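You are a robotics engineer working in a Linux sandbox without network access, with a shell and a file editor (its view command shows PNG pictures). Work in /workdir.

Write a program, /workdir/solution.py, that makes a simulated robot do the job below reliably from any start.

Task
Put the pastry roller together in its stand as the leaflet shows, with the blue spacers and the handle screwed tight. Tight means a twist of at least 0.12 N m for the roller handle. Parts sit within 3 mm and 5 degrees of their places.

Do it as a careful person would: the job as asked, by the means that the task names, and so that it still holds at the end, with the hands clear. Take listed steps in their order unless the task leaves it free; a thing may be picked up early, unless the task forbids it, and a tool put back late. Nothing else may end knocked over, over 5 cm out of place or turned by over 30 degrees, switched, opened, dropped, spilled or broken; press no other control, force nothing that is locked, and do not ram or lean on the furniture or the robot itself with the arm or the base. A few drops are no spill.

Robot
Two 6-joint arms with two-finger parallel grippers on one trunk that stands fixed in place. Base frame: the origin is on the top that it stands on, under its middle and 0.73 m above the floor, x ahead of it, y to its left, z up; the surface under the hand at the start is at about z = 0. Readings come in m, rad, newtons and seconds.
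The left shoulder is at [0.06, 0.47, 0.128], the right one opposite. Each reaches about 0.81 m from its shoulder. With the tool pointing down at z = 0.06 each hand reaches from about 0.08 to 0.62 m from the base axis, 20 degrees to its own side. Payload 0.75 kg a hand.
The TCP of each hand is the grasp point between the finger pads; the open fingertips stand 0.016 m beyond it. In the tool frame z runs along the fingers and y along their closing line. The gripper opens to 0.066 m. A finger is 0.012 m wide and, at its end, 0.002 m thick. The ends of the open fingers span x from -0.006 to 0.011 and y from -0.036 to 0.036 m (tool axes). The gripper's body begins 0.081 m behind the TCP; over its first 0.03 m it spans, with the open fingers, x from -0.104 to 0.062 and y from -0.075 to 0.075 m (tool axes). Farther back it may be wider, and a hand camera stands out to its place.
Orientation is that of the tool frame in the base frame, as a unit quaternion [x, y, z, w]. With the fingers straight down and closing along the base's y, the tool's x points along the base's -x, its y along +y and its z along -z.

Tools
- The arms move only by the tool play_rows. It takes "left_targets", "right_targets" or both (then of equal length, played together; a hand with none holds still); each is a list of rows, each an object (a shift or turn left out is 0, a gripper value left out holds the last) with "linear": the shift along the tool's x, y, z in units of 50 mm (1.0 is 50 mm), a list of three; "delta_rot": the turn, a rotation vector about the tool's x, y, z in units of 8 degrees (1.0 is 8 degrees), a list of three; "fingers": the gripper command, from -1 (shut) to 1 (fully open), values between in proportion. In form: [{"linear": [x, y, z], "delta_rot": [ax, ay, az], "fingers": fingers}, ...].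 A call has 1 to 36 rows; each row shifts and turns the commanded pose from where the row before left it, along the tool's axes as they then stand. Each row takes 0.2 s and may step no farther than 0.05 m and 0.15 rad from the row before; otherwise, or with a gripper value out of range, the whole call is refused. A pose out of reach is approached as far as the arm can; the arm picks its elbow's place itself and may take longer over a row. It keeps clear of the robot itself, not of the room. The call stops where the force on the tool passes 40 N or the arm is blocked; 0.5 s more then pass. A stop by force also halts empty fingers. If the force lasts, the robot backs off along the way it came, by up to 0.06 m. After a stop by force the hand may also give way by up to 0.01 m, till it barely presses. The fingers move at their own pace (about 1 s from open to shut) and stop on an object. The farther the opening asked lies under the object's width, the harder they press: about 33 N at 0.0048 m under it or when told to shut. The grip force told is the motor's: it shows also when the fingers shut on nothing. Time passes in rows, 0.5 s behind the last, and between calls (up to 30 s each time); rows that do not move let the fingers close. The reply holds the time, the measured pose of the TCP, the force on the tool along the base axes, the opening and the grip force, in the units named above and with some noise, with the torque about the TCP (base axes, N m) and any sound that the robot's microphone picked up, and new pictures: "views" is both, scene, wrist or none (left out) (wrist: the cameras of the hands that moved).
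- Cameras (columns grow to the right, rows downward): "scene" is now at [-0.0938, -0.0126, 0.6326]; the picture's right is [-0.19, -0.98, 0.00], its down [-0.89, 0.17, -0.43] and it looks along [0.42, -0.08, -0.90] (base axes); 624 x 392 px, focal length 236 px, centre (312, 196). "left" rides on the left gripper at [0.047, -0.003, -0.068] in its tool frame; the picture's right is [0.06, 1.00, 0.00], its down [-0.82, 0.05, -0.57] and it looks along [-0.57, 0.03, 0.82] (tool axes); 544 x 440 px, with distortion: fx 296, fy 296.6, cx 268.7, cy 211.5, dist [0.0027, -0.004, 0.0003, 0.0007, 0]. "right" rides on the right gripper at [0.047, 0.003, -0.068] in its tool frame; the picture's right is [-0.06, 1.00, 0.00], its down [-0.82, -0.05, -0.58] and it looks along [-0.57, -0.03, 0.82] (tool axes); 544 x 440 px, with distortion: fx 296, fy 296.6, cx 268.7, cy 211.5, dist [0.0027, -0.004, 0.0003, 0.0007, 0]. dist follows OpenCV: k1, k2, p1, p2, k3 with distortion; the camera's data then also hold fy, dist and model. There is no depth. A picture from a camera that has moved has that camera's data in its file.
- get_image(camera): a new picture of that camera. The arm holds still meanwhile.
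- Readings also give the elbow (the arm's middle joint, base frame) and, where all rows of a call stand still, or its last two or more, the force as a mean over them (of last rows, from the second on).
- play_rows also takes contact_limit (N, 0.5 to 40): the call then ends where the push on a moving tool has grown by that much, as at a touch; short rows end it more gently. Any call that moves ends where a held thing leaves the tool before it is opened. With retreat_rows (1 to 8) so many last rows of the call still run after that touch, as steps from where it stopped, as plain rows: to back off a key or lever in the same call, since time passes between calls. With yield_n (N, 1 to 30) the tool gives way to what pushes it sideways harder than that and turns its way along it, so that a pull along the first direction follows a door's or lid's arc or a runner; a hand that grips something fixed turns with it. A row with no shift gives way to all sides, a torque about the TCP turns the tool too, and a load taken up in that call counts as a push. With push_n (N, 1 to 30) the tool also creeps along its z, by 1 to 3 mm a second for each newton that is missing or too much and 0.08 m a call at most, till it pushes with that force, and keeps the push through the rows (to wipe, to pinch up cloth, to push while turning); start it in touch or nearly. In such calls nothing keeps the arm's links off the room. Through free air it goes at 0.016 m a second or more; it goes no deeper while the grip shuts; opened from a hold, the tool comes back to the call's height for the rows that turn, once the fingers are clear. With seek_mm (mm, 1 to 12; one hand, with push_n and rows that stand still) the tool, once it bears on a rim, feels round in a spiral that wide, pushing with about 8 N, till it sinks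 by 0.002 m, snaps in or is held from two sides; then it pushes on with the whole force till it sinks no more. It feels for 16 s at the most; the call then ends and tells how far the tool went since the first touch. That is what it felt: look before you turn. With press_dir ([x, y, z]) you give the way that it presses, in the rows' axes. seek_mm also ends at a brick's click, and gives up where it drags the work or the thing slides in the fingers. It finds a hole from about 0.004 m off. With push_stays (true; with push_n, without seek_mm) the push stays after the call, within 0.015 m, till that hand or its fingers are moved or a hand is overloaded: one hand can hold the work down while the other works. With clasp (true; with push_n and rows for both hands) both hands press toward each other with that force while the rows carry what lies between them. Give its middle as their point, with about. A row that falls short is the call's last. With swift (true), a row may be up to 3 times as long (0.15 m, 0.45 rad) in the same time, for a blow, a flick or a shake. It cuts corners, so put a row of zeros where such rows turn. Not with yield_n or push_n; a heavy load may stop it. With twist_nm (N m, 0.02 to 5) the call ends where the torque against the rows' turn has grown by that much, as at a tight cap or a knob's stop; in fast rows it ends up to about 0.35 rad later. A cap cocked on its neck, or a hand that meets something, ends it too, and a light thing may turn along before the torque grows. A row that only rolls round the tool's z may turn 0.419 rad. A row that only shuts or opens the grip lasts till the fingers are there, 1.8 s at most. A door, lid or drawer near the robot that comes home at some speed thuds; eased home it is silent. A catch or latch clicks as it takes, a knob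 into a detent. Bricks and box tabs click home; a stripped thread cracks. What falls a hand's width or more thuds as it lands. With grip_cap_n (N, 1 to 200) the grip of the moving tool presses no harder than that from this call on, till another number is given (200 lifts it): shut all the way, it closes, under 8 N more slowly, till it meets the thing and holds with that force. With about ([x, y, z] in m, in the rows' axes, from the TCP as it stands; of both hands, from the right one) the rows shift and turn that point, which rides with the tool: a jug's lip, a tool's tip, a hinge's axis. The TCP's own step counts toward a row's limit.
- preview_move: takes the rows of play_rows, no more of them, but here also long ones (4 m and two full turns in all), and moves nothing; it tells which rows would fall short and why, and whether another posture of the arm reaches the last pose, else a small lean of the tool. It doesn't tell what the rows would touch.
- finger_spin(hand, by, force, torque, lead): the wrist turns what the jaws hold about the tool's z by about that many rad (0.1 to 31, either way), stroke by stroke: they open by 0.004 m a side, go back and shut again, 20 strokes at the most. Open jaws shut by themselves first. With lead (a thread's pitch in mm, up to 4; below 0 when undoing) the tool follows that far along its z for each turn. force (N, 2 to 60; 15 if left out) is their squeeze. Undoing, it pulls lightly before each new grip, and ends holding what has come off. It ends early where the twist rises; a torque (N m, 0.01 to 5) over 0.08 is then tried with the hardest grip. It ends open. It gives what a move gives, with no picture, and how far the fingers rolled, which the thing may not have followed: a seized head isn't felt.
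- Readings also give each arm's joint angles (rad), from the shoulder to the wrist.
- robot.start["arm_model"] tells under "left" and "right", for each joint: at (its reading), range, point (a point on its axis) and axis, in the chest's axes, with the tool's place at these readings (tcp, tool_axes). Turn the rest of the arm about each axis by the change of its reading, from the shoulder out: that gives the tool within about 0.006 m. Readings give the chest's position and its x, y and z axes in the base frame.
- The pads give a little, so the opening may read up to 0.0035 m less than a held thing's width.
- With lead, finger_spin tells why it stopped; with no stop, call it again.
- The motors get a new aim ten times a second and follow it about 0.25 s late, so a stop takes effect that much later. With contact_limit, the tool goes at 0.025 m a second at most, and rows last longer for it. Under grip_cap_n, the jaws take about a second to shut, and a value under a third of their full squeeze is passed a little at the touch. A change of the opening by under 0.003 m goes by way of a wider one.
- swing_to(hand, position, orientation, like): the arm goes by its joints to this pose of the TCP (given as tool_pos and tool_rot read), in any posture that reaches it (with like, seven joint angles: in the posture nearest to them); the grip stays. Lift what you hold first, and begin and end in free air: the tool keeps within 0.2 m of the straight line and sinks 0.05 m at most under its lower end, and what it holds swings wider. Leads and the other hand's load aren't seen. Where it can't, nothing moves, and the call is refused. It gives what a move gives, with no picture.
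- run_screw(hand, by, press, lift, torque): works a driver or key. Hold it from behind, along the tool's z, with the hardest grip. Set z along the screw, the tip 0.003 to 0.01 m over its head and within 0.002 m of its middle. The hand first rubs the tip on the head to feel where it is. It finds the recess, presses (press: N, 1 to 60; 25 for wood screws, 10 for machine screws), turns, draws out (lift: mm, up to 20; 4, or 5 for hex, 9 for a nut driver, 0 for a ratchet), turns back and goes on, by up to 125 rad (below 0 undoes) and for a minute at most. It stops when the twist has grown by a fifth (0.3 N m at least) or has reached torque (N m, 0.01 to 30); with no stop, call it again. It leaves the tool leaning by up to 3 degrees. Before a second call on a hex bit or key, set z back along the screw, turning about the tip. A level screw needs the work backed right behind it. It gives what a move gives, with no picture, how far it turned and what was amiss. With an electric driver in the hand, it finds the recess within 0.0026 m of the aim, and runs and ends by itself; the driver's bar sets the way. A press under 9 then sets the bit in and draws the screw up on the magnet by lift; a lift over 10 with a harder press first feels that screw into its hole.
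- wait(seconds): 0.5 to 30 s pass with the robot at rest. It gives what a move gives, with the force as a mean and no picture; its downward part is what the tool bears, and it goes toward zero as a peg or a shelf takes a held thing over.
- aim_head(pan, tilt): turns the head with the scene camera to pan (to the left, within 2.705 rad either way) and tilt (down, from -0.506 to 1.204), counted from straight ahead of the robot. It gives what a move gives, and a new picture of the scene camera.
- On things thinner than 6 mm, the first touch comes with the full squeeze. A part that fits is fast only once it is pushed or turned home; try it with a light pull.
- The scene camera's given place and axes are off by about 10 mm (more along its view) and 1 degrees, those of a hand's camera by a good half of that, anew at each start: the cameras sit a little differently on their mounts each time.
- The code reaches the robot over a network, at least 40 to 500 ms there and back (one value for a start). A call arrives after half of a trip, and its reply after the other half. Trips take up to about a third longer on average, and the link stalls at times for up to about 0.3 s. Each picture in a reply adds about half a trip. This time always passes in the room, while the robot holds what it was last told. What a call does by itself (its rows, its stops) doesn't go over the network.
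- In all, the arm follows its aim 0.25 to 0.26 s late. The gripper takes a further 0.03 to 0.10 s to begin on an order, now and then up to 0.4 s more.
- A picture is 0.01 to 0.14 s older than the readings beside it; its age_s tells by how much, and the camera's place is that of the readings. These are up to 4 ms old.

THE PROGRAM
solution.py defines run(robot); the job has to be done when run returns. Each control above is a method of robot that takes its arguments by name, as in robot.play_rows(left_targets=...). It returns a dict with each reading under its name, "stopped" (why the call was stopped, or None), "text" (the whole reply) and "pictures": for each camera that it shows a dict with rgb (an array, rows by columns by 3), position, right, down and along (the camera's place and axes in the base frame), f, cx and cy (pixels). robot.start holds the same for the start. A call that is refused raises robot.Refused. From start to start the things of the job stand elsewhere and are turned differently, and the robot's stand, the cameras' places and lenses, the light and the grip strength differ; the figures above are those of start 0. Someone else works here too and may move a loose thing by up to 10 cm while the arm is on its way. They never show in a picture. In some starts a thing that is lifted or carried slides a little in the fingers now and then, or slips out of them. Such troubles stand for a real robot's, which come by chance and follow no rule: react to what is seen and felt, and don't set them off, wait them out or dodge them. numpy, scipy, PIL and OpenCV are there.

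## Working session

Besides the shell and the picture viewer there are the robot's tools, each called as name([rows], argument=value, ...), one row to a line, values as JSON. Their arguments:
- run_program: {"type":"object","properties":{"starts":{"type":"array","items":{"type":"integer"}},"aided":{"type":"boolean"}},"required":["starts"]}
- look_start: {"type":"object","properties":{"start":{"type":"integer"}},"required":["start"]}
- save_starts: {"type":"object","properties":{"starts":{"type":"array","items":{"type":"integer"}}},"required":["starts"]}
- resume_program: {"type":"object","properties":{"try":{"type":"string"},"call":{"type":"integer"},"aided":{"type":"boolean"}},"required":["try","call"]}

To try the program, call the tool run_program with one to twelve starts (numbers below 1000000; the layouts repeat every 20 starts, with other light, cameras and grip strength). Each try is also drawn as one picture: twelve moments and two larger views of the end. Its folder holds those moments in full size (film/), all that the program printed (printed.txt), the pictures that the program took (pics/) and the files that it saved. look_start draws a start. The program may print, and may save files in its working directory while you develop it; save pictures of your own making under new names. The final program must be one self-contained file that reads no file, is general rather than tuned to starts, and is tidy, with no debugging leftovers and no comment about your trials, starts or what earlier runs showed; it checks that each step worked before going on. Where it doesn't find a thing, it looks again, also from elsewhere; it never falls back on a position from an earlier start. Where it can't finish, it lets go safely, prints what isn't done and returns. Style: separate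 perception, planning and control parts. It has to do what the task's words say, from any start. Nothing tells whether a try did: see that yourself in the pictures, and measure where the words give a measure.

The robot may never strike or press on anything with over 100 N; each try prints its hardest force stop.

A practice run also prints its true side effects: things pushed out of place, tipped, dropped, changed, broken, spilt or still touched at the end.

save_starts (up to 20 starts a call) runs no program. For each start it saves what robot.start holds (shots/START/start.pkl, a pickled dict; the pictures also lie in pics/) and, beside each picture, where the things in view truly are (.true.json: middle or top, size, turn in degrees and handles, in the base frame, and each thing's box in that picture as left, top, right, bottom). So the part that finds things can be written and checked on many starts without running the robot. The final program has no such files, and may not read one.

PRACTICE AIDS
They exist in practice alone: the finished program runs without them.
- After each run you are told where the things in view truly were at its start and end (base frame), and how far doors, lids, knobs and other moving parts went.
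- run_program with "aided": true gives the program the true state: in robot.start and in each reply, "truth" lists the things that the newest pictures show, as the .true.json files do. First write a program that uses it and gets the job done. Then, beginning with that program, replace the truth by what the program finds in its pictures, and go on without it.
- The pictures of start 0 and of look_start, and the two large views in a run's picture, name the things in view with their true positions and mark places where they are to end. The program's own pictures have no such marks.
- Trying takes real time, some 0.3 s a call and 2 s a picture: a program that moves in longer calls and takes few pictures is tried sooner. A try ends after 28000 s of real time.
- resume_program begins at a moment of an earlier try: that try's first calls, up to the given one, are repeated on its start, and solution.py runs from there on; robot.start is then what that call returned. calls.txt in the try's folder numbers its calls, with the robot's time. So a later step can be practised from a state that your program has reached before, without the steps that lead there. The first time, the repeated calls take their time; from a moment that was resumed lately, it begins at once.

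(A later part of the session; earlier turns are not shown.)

```bash
cd /workdir && sed -n 1,420p src/b_perception.py
```

```text
# ======================================================================================
# Perception
# ======================================================================================

HEX_NORMALS = turn(Z, np.arange(6) * 60 * DEG)[:, :3, X]
UP = np.array([0.0, 0.0, 1.0])


def square_grid(reach, step):
    steps = np.linspace(-reach, reach, 2 * int(min(reach / step + 1, 60)) + 1)
    return np.stack(np.meshgrid(steps, steps), -1).reshape(-1, 2)


class View:
    """A picture, its lens, and the best known pose of its camera."""

    def __init__(self, picture):
        self.image = cv2.GaussianBlur(picture["rgb"].astype(np.float32), (0, 0), 0.7)
        self.focal = np.array([picture["f"], picture.get("fy", picture["f"])])
        self.centre = np.array([picture["cx"], picture["cy"]])
        self.lens = np.array(picture.get("dist", np.zeros(5)))
        axes = np.array([picture["right"], picture["down"], picture["along"]]).T
        self.pose = frame(Rotation.from_matrix(axes).as_matrix(), picture["position"])
        self.clear = np.ones(self.image.shape[:2], np.uint8)
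        self.linkage = self.q = self.gap = None

    def ride(self, linkage, q, gap):
        """Places a hand camera's picture by its arm, and masks the fingers in it."""
        self.linkage, self.q, self.gap, self.pose = linkage, q, gap, linkage.camera(q)
        self.clear[:] = 1
        for side in (1, -1):
            pixels = self.project(apply(linkage.jaws, finger_corners(gap, side)))
            for pair in zip(pixels, pixels[1:]):
                self.mask(np.concatenate(pair))
        return self

    def shrunk(self, factor):
        small = copy(self)
        small.image, small.clear = (cv2.resize(layer, None, fx=factor, fy=factor, interpolation=cv2.INTER_AREA)
                                    for layer in (self.image, self.clear))
        small.focal, small.centre = self.focal * factor, (self.centre + 0.5) * factor - 0.5
        return small

    def mask(self, pixels):
        hull = cv2.convexHull(pixels.round().astype(np.int32))
        cv2.fillConvexPoly(self.clear, hull, 0)
        cv2.polylines(self.clear, [hull], True, 0, 6)

    def cover(self, thing):
        """Masks a thing that the hand holds in front of the camera."""
        for part in thing.shape.sections:
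            ends = np.vstack([rim_points(part, z, MM)[0] for z in (part.low, part.high)])
            self.mask(self.pixels(apply(thing.pose, ends)))

    def project(self, points):
        flat = np.clip(points[..., :2] / np.maximum(points[..., 2:], MM), -2, 2)
        x, y = flat[..., 0], flat[..., 1]
        square = x * x + y * y
        k1, k2, p1, p2, k3 = self.lens
        gain = 1 + square * (k1 + square * (k2 + square * k3))
        bent = np.stack([x * gain + 2 * p1 * x * y + p2 * (square + 2 * x * x),
                         y * gain + 2 * p2 * x * y + p1 * (square + 2 * y * y)], -1)
        return bent * self.focal + self.centre

    def pixels(self, world_points):
        return self.project(apply(inv(self.pose), world_points))

    def shows(self, pixels):
        column, row = np.moveaxis(pixels.round().astype(int), -1, 0)
        rows, columns = self.clear.shape
        inside = (column >= 3) & (column < columns - 3) & (row >= 3) & (row < rows - 3)
        inside[inside] = self.clear[row[inside], column[inside]] > 0
        return inside

    def colours(self, pixels):
        return cv2.remap(self.image, pixels.astype(np.float32), None, cv2.INTER_LINEAR,
                         borderMode=cv2.BORDER_REPLICATE)

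    def slopes(self, pixels, colour):
        """Image gradients in one colour direction, with strong edges levelled to unit length."""
        last = np.array(self.clear.shape[::-1]) - 1
        left, top = np.clip(pixels.min((0, 1)) - 5, 0, last).astype(int)
        right, bottom = np.clip(pixels.max((0, 1)) + 5, 0, last).astype(int)
        part = np.s_[top:bottom + 1, left:right + 1]
        channel = self.image[part] @ unit(np.float32(colour))
        across, down = cv2.Sobel(channel, -1, 1, 0), cv2.Sobel(channel, -1, 0, 1)
        gain = self.clear[part] / (np.hypot(across, down) + 24)
        slope = cv2.GaussianBlur(np.dstack([across * gain, down * gain]), (0, 0), 1.0)
        return cv2.remap(slope, np.float32(pixels - (left, top)), None, cv2.INTER_LINEAR)


def first_hit(part, eye, rays, grow):
    """Where each ray enters a section, in lengths of the ray; infinite where it misses."""
    radius = part.radius + grow
    slabs = [(UP, part.low - grow, part.high + grow)]
    near, far = np.zeros(len(rays)), np.full(len(rays), np.inf)
    if part.hexagon:
        slabs += [(normal, -radius, radius) for normal in HEX_NORMALS[:3]]
    else:
        a, b = (rays[:, :2] ** 2).sum(1) + 1e-15, rays[:, :2] @ eye[:2]
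        root = np.sqrt(np.maximum(b * b - a * (eye[:2] @ eye[:2] - radius ** 2), 0))
        near, far = np.maximum((-b - root) / a, 0), (-b + root) / a
    for normal, low, high in slabs:
        ends = (np.array([[low], [high]]) - eye @ normal) / (rays @ normal + 1e-15)
        near, far = np.maximum(near, ends.min(0)), np.minimum(far, ends.max(0))
    return np.where(near < far, near, np.inf)


def unhidden(view, points, things, grow):
    """Which points, given in the camera's frame, have none of the things in front of them."""
    free = np.ones(len(points), bool)
    for thing in things:
        camera = inv(thing.pose) @ view.pose
        for part in thing.shape.sections:
            free &= first_hit(part, camera[:3, 3], points @ camera[:3, :3].T, grow) > 1
    return free


def rim_points(part, z, step):
    count = int(np.clip(2 * np.pi * part.radius / step, 18, 92)) | 1
    if part.hexagon:
        normals = np.repeat(HEX_NORMALS, count // 6, 0)
        along = np.tile((np.arange(count // 6) + 0.5) / (count // 6) - 0.5, 6)[:, None]
    else:
        normals, along = turn(Z, np.arange(count) * 2 * np.pi / count)[:, :3, X], 0
    tangents = np.cross(UP, normals)
    return part.radius * (normals + along * tangents) + z * UP, tangents


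def flank_points(part, eye, step):
    away, bearing = max(norm(eye[:2]), 1e-6), np.arctan2(eye[Y], eye[X])
    seen = (part.high - part.low) * away / norm(eye - UP * (part.low + part.high) / 2)
    count = int(min(40, seen / step)) if away > 1.16 * part.radius else 0
    heights = np.linspace(part.low, part.high, 2 * count + 1)[1::2]
    if part.hexagon:
        angles, radius = (np.arange(6) + 0.5) * 60 * DEG, part.radius / np.cos(30 * DEG)
    else:
        angles = bearing + np.array([1, -1]) * np.arccos(min(part.radius / away, 1))
        radius = part.radius
    points = radius * turn(Z, angles)[:, None, :3, X] + heights[:, None] * UP
    return points.reshape(-1, 3), UP


def edge_points(shape, eye, step):
    """Rows of point, tangent, inner point, colour and roughness on the edges seen from eye."""
    rows = []

    def add(points, tangents, inner, colour, rough=0.0, free=np.inf):
        """Adds an edge that counts where the ray to it runs free for that share of its length."""
        block = np.tile(np.concatenate([np.zeros(6), inner, colour, (rough, free)]), (len(points), 1))
        block[:, :3], block[:, 3:6] = points, tangents
        rows.append(block)

    for start, end, inner, colour in shape.lines:
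        count = int(np.clip(norm(end - start) / step / 2, 4, 60))
        add(np.linspace(start, end, count + 2)[1:-1], unit(end - start), inner, colour)
    for part in shape.sections:
        for edge in (rim_points(part, part.low, step), rim_points(part, part.high, step),
                     flank_points(part, eye, step)):
            add(*edge, UP * (part.low + part.high) / 2, part.colour, part.rough)
    for rim in shape.rims:
        if eye[Z] > rim.high and rim.radius - shape.bore > 1.1 * step:
            add(*rim_points(rim, rim.high, step), UP * rim.high, rim.colour, rim.rough, 0.995)
    if shape.bore > 1.5 * step:
        for z, other_z in np.array([(MM, shape.height - MM), (shape.height - MM, MM)]):
            points, tangents = rim_points(Section(shape.bore, z, z), z, step / 2)
            beyond = eye + (points - eye) * (other_z - eye[Z]) / (z - eye[Z])
            through = norm(beyond[:, :2], axis=1) < shape.bore
            add(points[through], tangents[through], UP * z, (0, 0, 0), free=0)
    edges = np.vstack(rows)
    for part in shape.sections:
        edges = edges[first_hit(part, eye, edges[:, :3] - eye, -0.02 * MM) >= edges[:, -1]]
    edges[:, 9:12] = unit(edges[:, 9:12])
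    return edges[:, :-1]


class Outline:
    """The edges that a thing should show in a view, as pixels with outward normals."""

    def __init__(self, view, thing, others=(), whole=False):
        self.view, self.pose = view, inv(view.pose) @ thing.pose
        eye = inv(self.pose)[:3, 3]
        self.scale = view.focal[0] / norm(eye - UP * thing.shape.height / 2)
        rows = edge_points(thing.shape, eye, 3 / self.scale)
        ahead = apply(self.pose, rows[:, :3])
        keep = (ahead[:, Z] > 0.01) & (whole | view.shows(view.project(ahead)))
        keep &= unhidden(view, ahead, [other for other in others if other is not thing], MM)
        self.share = keep.mean() if len(keep) else 0.0
        self.points, tangents, inner, self.colour, rough = np.hsplit(rows[keep], [3, 6, 9, 12])
        self.pixels, self.shiny = self.image_of(self.points), self.colour.min(1) > 0
        along = unit(self.image_of(self.points + 1e-5 * tangents) - self.pixels)
        inward = self.image_of(self.points + 0.01 * (inner - self.points)) - self.pixels
        self.normals = along[:, ::-1] * (1, -1)
        self.normals *= -np.sign((inward * self.normals).sum(1))[:, None]
        self.noise = np.hypot(0.45, rough[:, 0] * view.focal[0] / ahead[keep, Z])

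    def image_of(self, points):
        return self.view.project(apply(self.pose, points))

    def response(self, shifts):
        """Mean agreement of the picture's edges with the outline, for each way its pixels shift."""
        total, places = np.zeros(len(shifts)), shifts.reshape(len(shifts), -1, 2) + self.pixels
        for colour in np.unique(self.colour, axis=0):
            group, signed = (self.colour == colour).all(1), colour.any() and colour.min() <= 0
            ways = [colour] if signed else [WOOD] if colour.any() else [SHADE, WOOD]
            inward = [-np.einsum("spi,pi->sp", self.view.slopes(places[:, group], way), self.normals[group])
                      for way in ways]
            total += (inward[0] if signed else np.abs(inward).mean(0) - 0.1).sum(1)
        return total / max(len(self.points), 12)

    def best_shift(self, reach):
        shifts = square_grid(reach, 1.5)
        score = self.response(shifts)
        return shifts[score.argmax()], score.max()

    def gaps(self, reach, moved=(0, 0)):
        """Pixels from each point to the nearby edge along its normal; NaN where there is none."""
        if not len(self.points):
            return np.zeros(0)
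        steps = np.arange(-reach - 1, reach + 1.1, 0.5)
        start = self.pixels + moved
        profile = self.view.colours(start[:, None] + self.normals[:, None] * steps[:, None])
        change, steps = profile[:, :-2] - profile[:, 2:], steps[2:-2]
        strength = np.where(self.colour.any(1)[:, None], (change * self.colour[:, None]).sum(2),
                            norm(change, axis=2))
        strength[self.shiny] = norm(change - 0.8 * change.mean(2, keepdims=True), axis=2)[self.shiny]
        before, here, after = strength[:, :-2], strength[:, 1:-1], strength[:, 2:]
        peaks = here * (here >= before) * (here > after) * (here > 3)
        best = np.arange(len(here)), (peaks * np.exp(-0.5 * (steps / (reach + 0.5)) ** 2)).argmax(1)
        bend = np.minimum(before[best] - 2 * here[best] + after[best], -1e-6)
        gap = steps[best[1]] + 0.25 * (before[best] - after[best]) / bend + self.normals @ moved
        return np.where((peaks[best] > 0) & self.view.shows(start), gap, np.nan)

    def jacobian(self):
        """Pixels that each point moves along its normal as the thing shifts and turns."""
        moved = self.image_of(apply(nudge(1e-6 * np.eye(6)), self.points))
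        return ((moved - self.pixels) * self.normals).sum(2).T / 1e-6

    def matched(self):
        return np.abs(self.gaps(4)) < 0.5 + 2 * self.noise


def edge_equations(jacobian, gaps, noise, step, tolerance):
    """Robust normal equations of one outline; blur may swell or shift it by a part of a pixel."""
    left = gaps - jacobian[:, :6] @ step
    weight = 1 / (noise ** 2 + tolerance ** 2) / (1 + (left / np.hypot(1.5 * noise, tolerance)) ** 2) ** 1.5
    matrix, vector = jacobian.T @ (weight[:, None] * jacobian), jacobian.T @ (weight * gaps)
    blur = matrix[:6, 6:] @ inv(matrix[6:, 6:] + np.eye(3))
    return matrix[:6, :6] - blur @ matrix[6:, :6], vector[:6] - blur @ vector[6:]


def adjust(sightings, place, deviations, reaches, others=(), search=0):
    """Finds the parameters with which the outlines of all (view, thing) sightings fit best.

    place(x) sets the poses of views and things; x is zero beforehand, give or take deviations.
    With search, each outline first looks that many pixels around for its match.
    """
    def relative(x):
        place(x * deviations)
        return inv(np.array([v.pose for v, _ in sightings])) @ np.array([t.pose for _, t in sightings])

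    x, free = np.zeros(len(deviations)), np.nonzero(deviations)[0]
    for reach in reaches:
        moved = [relative(x + 1e-3 * np.eye(len(x))[i]) for i in free]
        back = inv(relative(x))
        links = np.stack([as_six(back @ pose) / 1e-3 for pose in moved], -1)
        edges = []
        for (view, thing), link in zip(sightings, links):
            outline = Outline(view, thing, others, whole=search > 0)
            offset, score = outline.best_shift(search) if search else (np.zeros(2), 1)
            gaps = outline.gaps(reach, offset)
            seen = np.isfinite(gaps)
            if score > 0.3 and seen.sum() > 5:
                swell = np.hypot(0.3, 0.1 * MM * outline.scale)
                jacobian = np.c_[outline.jacobian(), np.full(len(gaps), swell), 0.12 * outline.normals]
                edges.append((link, jacobian[seen], gaps[seen], outline.noise[seen]))
        step = np.zeros(len(free))
        for tolerance in np.geomspace(max(search, reach / 2), reach / 6, 10 if search else 3):
            matrix, vector = np.eye(len(free)), -x[free]
            for link, *edge in edges:
                block, pull = edge_equations(*edge, link @ step, tolerance)
                matrix, vector = matrix + link.T @ block @ link, vector + link.T @ pull
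            step = np.linalg.solve(matrix, vector)
        x[free] += step
        search = 0
    place(x * deviations)


def placer(deviations):
    """The place function and the deviations for adjusting each key's pose by its own six."""
    starts = np.array([item.pose for item in deviations])

    def place(x):
        for item, pose in zip(deviations, starts @ nudge(x.reshape(-1, 6))):
            item.pose = pose
    return place, np.concatenate(list(deviations.values()))


def support(views, thing, others=()):
    """The share of a thing's visible outline that lies on edges of the pictures."""
    matched = np.concatenate([Outline(view, thing, others).matched() for view in views])
    return matched.sum() / max(len(matched), 20)


def hunt(thing, views, reach):
    """Slides a thing, level, to where the views match its outline best; returns how well they do."""
    outlines = [Outline(view, thing, whole=True) for view in views]
    shifts = np.insert(square_grid(reach, 1.5 / outlines[0].scale), Z, 0, 1)
    score = np.zeros(len(shifts))
    for view, outline in zip(views, outlines):
        if len(outline.points):
            centre = apply(thing.pose, outline.points.mean(0))
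            score += outline.response(view.pixels(centre + shifts) - view.pixels(centre))
    thing.pose = shift(*shifts[score.argmax()]) @ thing.pose
    return score.max() / len(views)


def grope(thing, views):
    """Shifts and swivels a long thing by turns, ever less, to where the views match it best."""
    draws = np.random.default_rng(0).normal(size=(1500, 6))
    draws[0] = 0
    pivot = shift(z=thing.shape.rests[0][1])
    for size, deviations in product((1, 0.6, 0.25), (spread(6, 6, 0, 0), spread(0, 0, 8, 0))):
        moves = pivot @ nudge(size * deviations * draws) @ inv(pivot)
        score = -0.004 * size * (draws[:, deviations > 0] ** 2).sum(1)
        for view in views:
            outline = Outline(view, thing, whole=True)
            if len(outline.points):
                shifts = outline.image_of(apply(moves, outline.points)) - outline.pixels
                score += outline.response(shifts) / len(views)
        thing.pose = thing.pose @ moves[score.argmax()]


def find_flats(thing, views, others=(), doubt=np.inf):
    """Turns a six-sided thing so that its corners lie where its smooth shading is broken."""
    part = max(thing.shape.sections, key=lambda part: part.hexagon * (part.high - part.low))
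    corners = turn(Z, (np.arange(360) + 30) * DEG)
    heights = np.linspace(part.low + 2 * MM, part.high - 3 * MM, 24)[:, None] * UP
    ridge = heights + (part.radius / np.cos(30 * DEG), 0, 0)
    evidence = np.zeros(60)
    for view in views:
        poses = inv(view.pose) @ thing.pose @ corners
        points = apply(poses, ridge + (MM, 0, 0))
        rays = unit((points @ poses[:, :3, :3])[..., :2])
        seen = (rays[..., X] < -0.8) & view.shows(view.project(points))
        seen[seen] = unhidden(view, points[seen], [thing, *others], 0.5 * MM)
        pixel = norm(points.mean((0, 1))) / view.focal[0]
        steps = pixel * np.array([(-0.58 * abs(step), step, 0) for step in range(-2, 3)])
        across = np.log([view.colours(view.project(apply(poses, ridge + step))) + 10 for step in steps])
        profile = (across * seen[..., None]).sum(2) / (seen.sum(1)[:, None] + 4)
        breaks = norm(np.diff(profile, 2, axis=0), axis=(0, 2))
        evidence += breaks.reshape(6, 60).max(0) * MM / pixel
    evidence = sum(weight * np.roll(evidence, step) for step, weight in enumerate((1, 2, 3, 2, 1), -2))
    turns = wrap(np.arange(60), 60) * DEG
    thing.pose = thing.pose @ turn(Z, turns[(evidence / (1 + (turns / doubt) ** 2)).argmax()])


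def find_jaws(views):
    """Sees where the open fingers stand in front of a hand's camera, and so where that is mounted."""
    linkage, blend = views[0].linkage, copy(views[0])
    blend.image = sum(view.image for view in views) / len(views)
    blend.pose, blend.clear = np.eye(4), np.ones_like(blend.clear)
    shape, fits = finger_shape(np.mean([view.gap for view in views])), []
    for depth in np.arange(-27, 28, 6) * MM:
        fingers = Thing(shape, shift(z=depth) @ inv(linkage.mount))
        adjust([(blend, fingers)], *placer({fingers: spread(5, 5, .4, .4)}), (14, 8, 4, 2, 2), search=70)
        fits.append((support([blend], fingers), fingers.pose))
    score, linkage.jaws = max(fits, key=first)
    linkage.errors[14:17] = inv(linkage.jaws @ linkage.mount)[:3, 3]
    for view in views:
        view.ride(linkage, view.q, view.gap)
    return score


def landmarks_of(bench):
    kinds = (STAND, RED_SPACER, SPACER, WHEEL)
    return [bench.board] + [thing for thing in bench.things if thing.upright and thing.shape in kinds]


def calibrate(views, landmarks, searches):
    """Fits the arms' errors, the fixed cameras and the landmarks' places to all the views."""
    linkages = list(dict.fromkeys(view.linkage for view in views if view.linkage))
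    count = len(Linkage.ERROR_SPREAD)
    for search in searches:
        loose = {view: spread(12, 20, 1.2, 1.2) for view in views if not view.linkage}
        for thing in landmarks:
            loose[thing] = spread(10, 0, 0, 5 * (thing.shape.hexagonal or thing.shape is BOARD))
        place_loose, deviations = placer(loose)
        starts = [linkage.errors for linkage in linkages]

        def place(x):
            place_loose(x[count * len(linkages):])
            for i, linkage in enumerate(linkages):
                linkage.errors = starts[i] + x[i * count:(i + 1) * count]
                riders = [view for view in views if view.linkage is linkage]
                for view, pose in zip(riders, linkage.camera(np.array([v.q for v in riders]))):
                    view.pose = pose

        sightings = [(view, thing) for view in views for thing in landmarks
                     if (not search if thing.shape is BOARD else Outline(view, thing).share > 0.3)]
        adjust(sightings, place, np.r_[np.tile(Linkage.ERROR_SPREAD, len(linkages)), deviations],
               (4,) if search else (6, 3, 2), () if search else landmarks, search)
    return np.median([support([view], thing, landmarks) for view, thing in sightings])


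class Chart:
    """A view redrawn as a map of the bench, in log colours relative to the board's wood."""
    STEP, LEVEL = 2 * MM, 19 * MM
    xy = np.moveaxis(np.mgrid[-0.1:0.66:STEP, -0.66:0.66:STEP], 0, -1)
    # How each shape stands out: weights of red, green and blue, its core's width, its rim's radius.
    MARKS = {WHEEL: ((.6, .4, 1), 36, 42), SPACER: ((-.8, 0, .8), 14, 22),
             RED_SPACER: ((1, -1, 0), 14, 27), STAND: ((-.7, 0, 0), 80, 78),
             HANDLE: ((2, -2.2, 0), 16, 46), AXLE: ((2, -2.2, 0), 16, 46)}

    def __init__(self, view, board=None, known=()):
        self.view = view
        points = np.dstack([self.xy, np.full(self.xy.shape[:2], self.LEVEL)])
        pixels = view.pixels(points)
        self.seen = view.shows(pixels)
        local = apply(inv(board.pose if board else shift(0.3)), points)[..., :2]
```

```bash
cd /workdir && sed -n 420,700p src/b_perception.py
```

```text
        local = apply(inv(board.pose if board else shift(0.3)), points)[..., :2]
        inner = self.seen & (np.abs(local) < BOARD_SIZE * (0.48 if board else 0.33)).all(-1)
        self.logs = np.log(view.colours(pixels) + 4)
        self.logs -= np.median(self.logs[inner], 0) if inner.any() else self.logs
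        self.logs[~self.seen] = 0
        behind, aside = local[..., X] - BOARD_SIZE[X] / 2, np.abs(local[..., Y])
        leaflet = (behind > 0) & (aside < 0.24 + 0.5 * behind)
        self.bench = self.seen & ~leaflet & (aside < BOARD_SIZE[Y] / 2 + 0.23)
        for thing in known:
            self.blank(thing)

    def at_height(self, xy, z):
        eye = self.view.pose[:3, 3]
        return np.r_[eye[:2] + (xy - eye[:2]) * (eye[Z] - z) / (eye[Z] - self.LEVEL), z]

    def board(self):
        tint = np.abs(self.logs - self.logs[..., 1:2])
        wood = self.seen & (tint < (0.09, 1, 0.13)).all(-1) & (self.logs[..., 1] > -0.7)
        wood = cv2.morphologyEx(wood.astype(np.uint8), cv2.MORPH_OPEN, np.ones((13, 13)))
        count, labels = cv2.connectedComponents(wood)
        patch = max((self.xy[labels == i] for i in range(1, count)), key=len, default=np.zeros((1, 2)))
        centre, size, angle = cv2.minAreaRect(patch.astype(np.float32))
        if np.abs(np.sort(size) - BOARD_SIZE).max() > 0.09:
            return None
        yaw = wrap(angle * DEG + (size[0] > size[1]) * np.pi / 2, np.pi)
        return Thing(BOARD, shift(*self.at_height(np.array(centre), BOARD_TOP)) @ turn(Z, yaw))

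    def blank(self, thing):
        """Takes a known thing off the map."""
        near = norm(self.xy - thing.middle[:2], axis=-1) < 0.2
        local = apply(inv(thing.pose), np.vstack([self.view.pose[:3, 3],
                                                  np.insert(self.xy[near], Z, self.LEVEL, 1)]))
        near[near] = np.isfinite([first_hit(part, local[0], local[1:] - local[0], 3 * MM)
                                  for part in thing.shape.sections]).any(0)
        self.logs[near], self.bench[near] = 0, False

    def spots(self, shape):
        """The places that stand out from all around them as the shape would, the clearest first."""
        weights, core, rim = self.MARKS[shape]
        mark = np.maximum(self.logs @ np.float32(weights), 0)
        soft = cv2.blur(mark, (5, 5))
        steps = turn(Z, np.arange(8) * 45 * DEG)[:, :2, X] * rim * MM / self.STEP
        around = np.sort([np.roll(soft, step, (0, 1)) for step in steps.round().astype(int)], 0)
        score = (cv2.blur(mark, (int(core * MM / self.STEP) | 1,) * 2) - around[-2]) * self.bench
        peaks = (score == cv2.dilate(score, np.ones((int(1.6 * rim * MM / self.STEP) | 1,) * 2)))
        peaks &= score > 0.12
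        return sorted(zip(score[peaks], self.xy[peaks]), key=lambda spot: -spot[0])

    def guesses(self, shape, rest, xy, floor):
        """The poses of a shape that rests in this way at a spot, those that suit the picture first."""
        (tilt, height), scored = rest, []
        step, reach = (5 if shape is AXLE else 15, 24 * MM) if tilt and shape.hexagonal else (15, 9 * MM)
        place = self.at_height(xy, floor + height)
        pixels = reach * self.view.focal[0] / norm(self.view.pose[:3, 3] - place)
        view = self.view.shrunk(np.clip(15 / pixels, 0.1, 1))
        for yaw in np.arange(0, 360 if tilt else 60 if shape.hexagonal else 1, step) * DEG:
            thing = Thing(shape, shift(*place) @ turn(Z, yaw) @ turn(Y, tilt) @ shift(z=-shape.rests[0][1]))
            scored.append((hunt(thing, [view], reach), thing))
        if tilt:
            scored = [scored[i - 1] for i in range(len(scored))
                      if scored[i - 1][0] >= max(scored[i - 2][0], scored[i][0])]
        return [thing for _, thing in sorted(scored, key=first, reverse=True)]


def fit(thing, views, deviations, reaches, others=()):
    """Fits one thing to the views and returns how well they bear it out."""
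    adjust([(view, thing) for view in views], *placer({thing: deviations}), reaches, others)
    return support(views, thing, others)


def fit_resting(thing, views, others):
    """Like fit, for a thing at rest. Standing upright is the likelier way to rest and scores more."""
    if thing.tumbled:
        find_flats(thing, views, others)
        return 0.95 * fit(thing, views, spread(1, 2, 0.5, 0), (5, 3, 2), others)
    if not thing.upright:
        return 0.88 * fit(thing, views, spread(3, 6, 6, 0), (5, 3, 2, 2), others)
    deviations = spread(8, 0.3, 1.5 * (thing.shape is AXLE), 8 * (thing.shape is STAND))
    score = fit(thing, views, deviations, (5, 3, 2), others)
    if thing.shape in (AXLE, HANDLE):
        for _ in range(2):
            find_flats(thing, views, others)
            score = fit(thing, views, spread(1, 0, 0, 0), (3, 2), others)
    return score


def likeliest(shape, rests, xy, chart, views, bench, known):
    """Score and pose of the shape at a spot of the chart, as the nearest views bear it out best."""
    place = np.r_[xy, 0]
    guesses = [guess for rest in rests
               for guess in chart.guesses(shape, rest, xy, bench.floor(place))[:2 if rest in TUMBLES else 3]]
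    near = sorted(views, key=lambda view: norm(view.pose[:3, 3] - place))
    near = [view for view in near if view.shows(view.pixels(place[None]))[0]
            and Outline(view, guesses[0], known).share > 0.6][:5] or [chart.view]
    for guess in guesses:
        if guess.tumbled:
            grope(guess, near)
    scores = [fit_resting(guess, near, known) for guess in guesses]
    dbg(" find", shape.name, xy * 1000, np.array(scores), len(near))
    return max(zip(scores, guesses), key=first)


def find(wanted, views, bench):
    """As many of the wanted shapes, all of one colour, as the views show beside the known things."""
    wanted, found = list(wanted), []
    known = [thing for thing in bench.things if thing.shape is not CUP or AXLE not in wanted]
    for view in views:
        if not wanted:
            break
        chart = Chart(view, bench.board, known + found)
        spots, scene = chart.spots(wanted[0])[:len(wanted) + 1], (chart, views, bench, known)
        fits = {shape: [likeliest(shape, shape.rests, xy, *scene) for _, xy in spots]
                for shape in dict.fromkeys(wanted)}
        if AXLE in fits and all(score < 0.55 for score, _ in fits[AXLE]):
            fits[AXLE] = [max(upright, likeliest(AXLE, TUMBLES, xy, *scene), key=first)
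                          for upright, (_, xy) in zip(fits[AXLE], spots)]
        merit = np.array([[(score + 0.3 * contrast) * (score > 0.5)
                           for (score, _), (contrast, _) in zip(fits[shape], spots)] for shape in wanted])
        pairs = zip(*linear_sum_assignment(merit, maximize=True))
        for thing in [fits[wanted[i]][spot][1] for i, spot in pairs if merit[i, spot]]:
            wanted.remove(thing.shape)
            found.append(thing)
    return found


def take_stock(bench, views):
    """Finds the stand and all loose parts afresh. Only the hands see how the socket is turned."""
    bench.loose = []
    if bench.built or bench.stand and not views[-1].linkage:
        track_stand(bench, views[:1])
    else:
        bench.stand = next(iter(find([STAND], views, replace(bench, stand=None))), None)
    for shapes in ((RED_SPACER,), (SPACER,), (WHEEL,), (AXLE, HANDLE)):
        bench.loose += find([shape for shape in KIT[len(bench.built):] if shape in shapes], views, bench)
    for t in bench.things[3:]: dbg('stock', t.shape.name, t.middle * 1000, tilt_of(t.pose) / DEG, yaw_of(t.pose) / DEG)


def still_there(bench, thing, view):
    """Finds a loose thing again in a close view. Tells whether it lies about as it was known to."""
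    rest, seen = bench.without(thing), replace(thing)
    hunt(seen, [view], 10 * MM)
    score = fit_resting(seen, [view], rest.things) + 0.05
    dbg('again', thing.shape.name, score, six(inv(thing.pose) @ seen.pose))
    if score < 0.75 and not thing.tumbled:
        for other in find([thing.shape], [view], rest):
            score, seen = max((score, seen), (fit_resting(other, [view], rest.things), other), key=first)
            dbg('other', score, six(inv(thing.pose) @ seen.pose))
    if score < (0.5 if seen.upright else 0.4):
        raise Setback(f"the {thing.shape.name} is not where it was")
    change, thing.pose = as_six(inv(thing.pose) @ seen.pose), seen.pose
    return norm(change[:3]) < 8 * MM and norm(change[3:]) < 15 * DEG


def track_stand(bench, views):
    """Brings the place of the stand, and of all that it carries, up to date."""
    views = [view for view in views if Outline(view, bench.stand, bench.built).share > 0.2]
    if not views:
        return
    best, yaw = (0.4, None), 2 * bool(views[0].linkage and not bench.built)
    for search in (0, 0.02, 0.12):
        if best[0] < 0.6:
            stand = replace(bench.stand)
            hunt(stand, views, search)
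            score = fit(stand, views, spread(3, 0, 0, yaw), (4, 2, 2), bench.built)
            best = max(best, (score - search, stand), key=first)
            dbg('stand', score, six(inv(bench.stand.pose) @ stand.pose))
    if not best[1]:
        raise Setback("the stand is not where it was")
    bench.move_stand(best[1].pose)


def find_entry(bench, views):
    """The middle of the entry. The axle can lean a little, so its tip is looked for."""
    if not bench.built:
        return bench.entry[:3, 3]
    tip = Thing(TIP, bench.entry)
    hunt(tip, views, 3 * MM)
    score = fit(tip, views, spread(2, 1, 0, 0), (3, 2, 2))
    dbg('tip', score, (tip.pose - bench.entry)[:3, 3] * 1000)
    return (tip.pose if score > 0.45 else bench.entry)[:3, 3]


def in_fingers(thing, hand):
    """A thing as the load of the hand that has just shut on it, and so has centred it."""
    load = Thing(thing.shape, inv(hand) @ thing.pose)
    pose = right_way_up(load)
    off = (pose @ shift(z=HOLDS[thing.shape].height))[Y, 3]
    return Thing(thing.shape, shift(y=-off) @ pose)


def slips_of(load):
    """Ways in which a part may have slipped in the fingers, likeliest first, as (doubt, pose)."""
    room = load.shape.height - apply(inv(load.pose), PINCH[None])[0, Z]
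    slips = [(0, 0, 0, 0)] + [(0.12, down, 0, 0) for down in np.arange(-7.5 * MM, room + 5 * MM, 3 * MM)]
    slips += [(0.12 + abs(angle) / 200, down * MM, out * MM, angle * DEG)
              for angle, down, out in product((0, -12, 12, -24, 24), (0, 4), (0, -4, 4))]
    outward = unit(np.cross(load.pose[:3, Z], (0, 1, 0)))
    return [(doubt, shift(*PINCH + out * outward) @ turn(Y, angle) @ shift(*-PINCH) @ load.pose @ shift(z=-down))
            for doubt, down, out, angle in slips]


def find_load(load, view):
    """Sees how a part sits in the fingers, allowing for its having slid. Masks it in the view."""
    hand = view.pose @ view.linkage.jaws

    def fitted(pose):
        held = Thing(load.shape, None)

        def place(change):
            held.pose = hand @ shift(*PINCH) @ nudge(change) @ shift(*-PINCH) @ pose
        adjust([(view, held)], place, np.r_[1.5 * MM, 0.5 * MM, 1.5 * MM, DEG, 2 * DEG, DEG], (8, 5, 3, 2, 2))
        return held

    def score(held):
        """Leaves out the axle's rod, which looks the same however far it has slid."""
        outline = Outline(view, held)
        return (outline.matched() & ~outline.shiny).sum() / max((~outline.shiny).sum(), 20)

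    best = (-1, None)
    for doubt, pose in slips_of(load):
        if best[0] < 0.56:
            held = fitted(pose)
            if score(held) > 0.4 and held.shape is AXLE:
                find_flats(held, [view], doubt=30 * DEG)
            if score(held) > 0.4 and doubt:
                held = fitted(inv(hand) @ held.pose)
            best = max(best, (score(held) - doubt, held), key=first)
    held = best[1]
    dbg('load', best[0], held and six(inv(hand @ load.pose) @ held.pose), 'gap', view.gap * 1000)
    if score(held) < 0.45:
        raise Setback(f"the {load.shape.name} sits badly in the fingers")
    load.pose = inv(hand) @ held.pose
    view.cover(held)


def blue_share(view, ring):
    """How much of the place of a ring's top face is bluer than the wheel around it."""
    def blueness(radius):
        circle = rim_points(Section(radius, 0, 0), ring.shape.height, MM)[0]
        red, _, blue = view.colours(view.pixels(apply(ring.pose, circle))[None])[0].T
        return (blue + 5) / (red + 5)
    return (blueness(8.5 * MM) > 1.22 * np.median(blueness(18 * MM))).mean()


def in_place(bench, part, view):
    """Whether the view shows a part where it should sit. A handle's pose is set to the one seen."""
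    others, fits = [bench.stand] + bench.built[:1], []
    for yaw in (0, -20, 20) if part.shape.hexagonal else (0,):
        seen = Thing(part.shape, part.pose @ turn(Z, yaw * DEG))
        hunt(seen, [view], 3 * MM)
        score = fit(seen, [view], spread(1.5, 1.5, 0, 0), (6, 4, 2, 2), others)
        if part.shape.hexagonal:
            find_flats(seen, [view], others, doubt=20 * DEG)
            score = fit(seen, [view], spread(1, 1, 0.7, 3), (8, 4, 2, 2), others)
        fits.append((score, seen))
    score, seen = max(fits, key=first)
    dbg('in place', part.shape.name, score, six(inv(part.pose) @ seen.pose), blue_share(view, seen))
    if part.shape.bore and (blue_share(view, seen) > 0.3) != (part.shape is SPACER):
        return False
    if score < (0.7 if part.shape is WHEEL else 0.5) or norm(seen.middle - part.middle) > 7 * MM:
        return False
    if part.shape is HANDLE:
        part.pose = shift(*seen.pose[:3, 3]) @ turn(Z, yaw_of(seen.pose))
    return True
```

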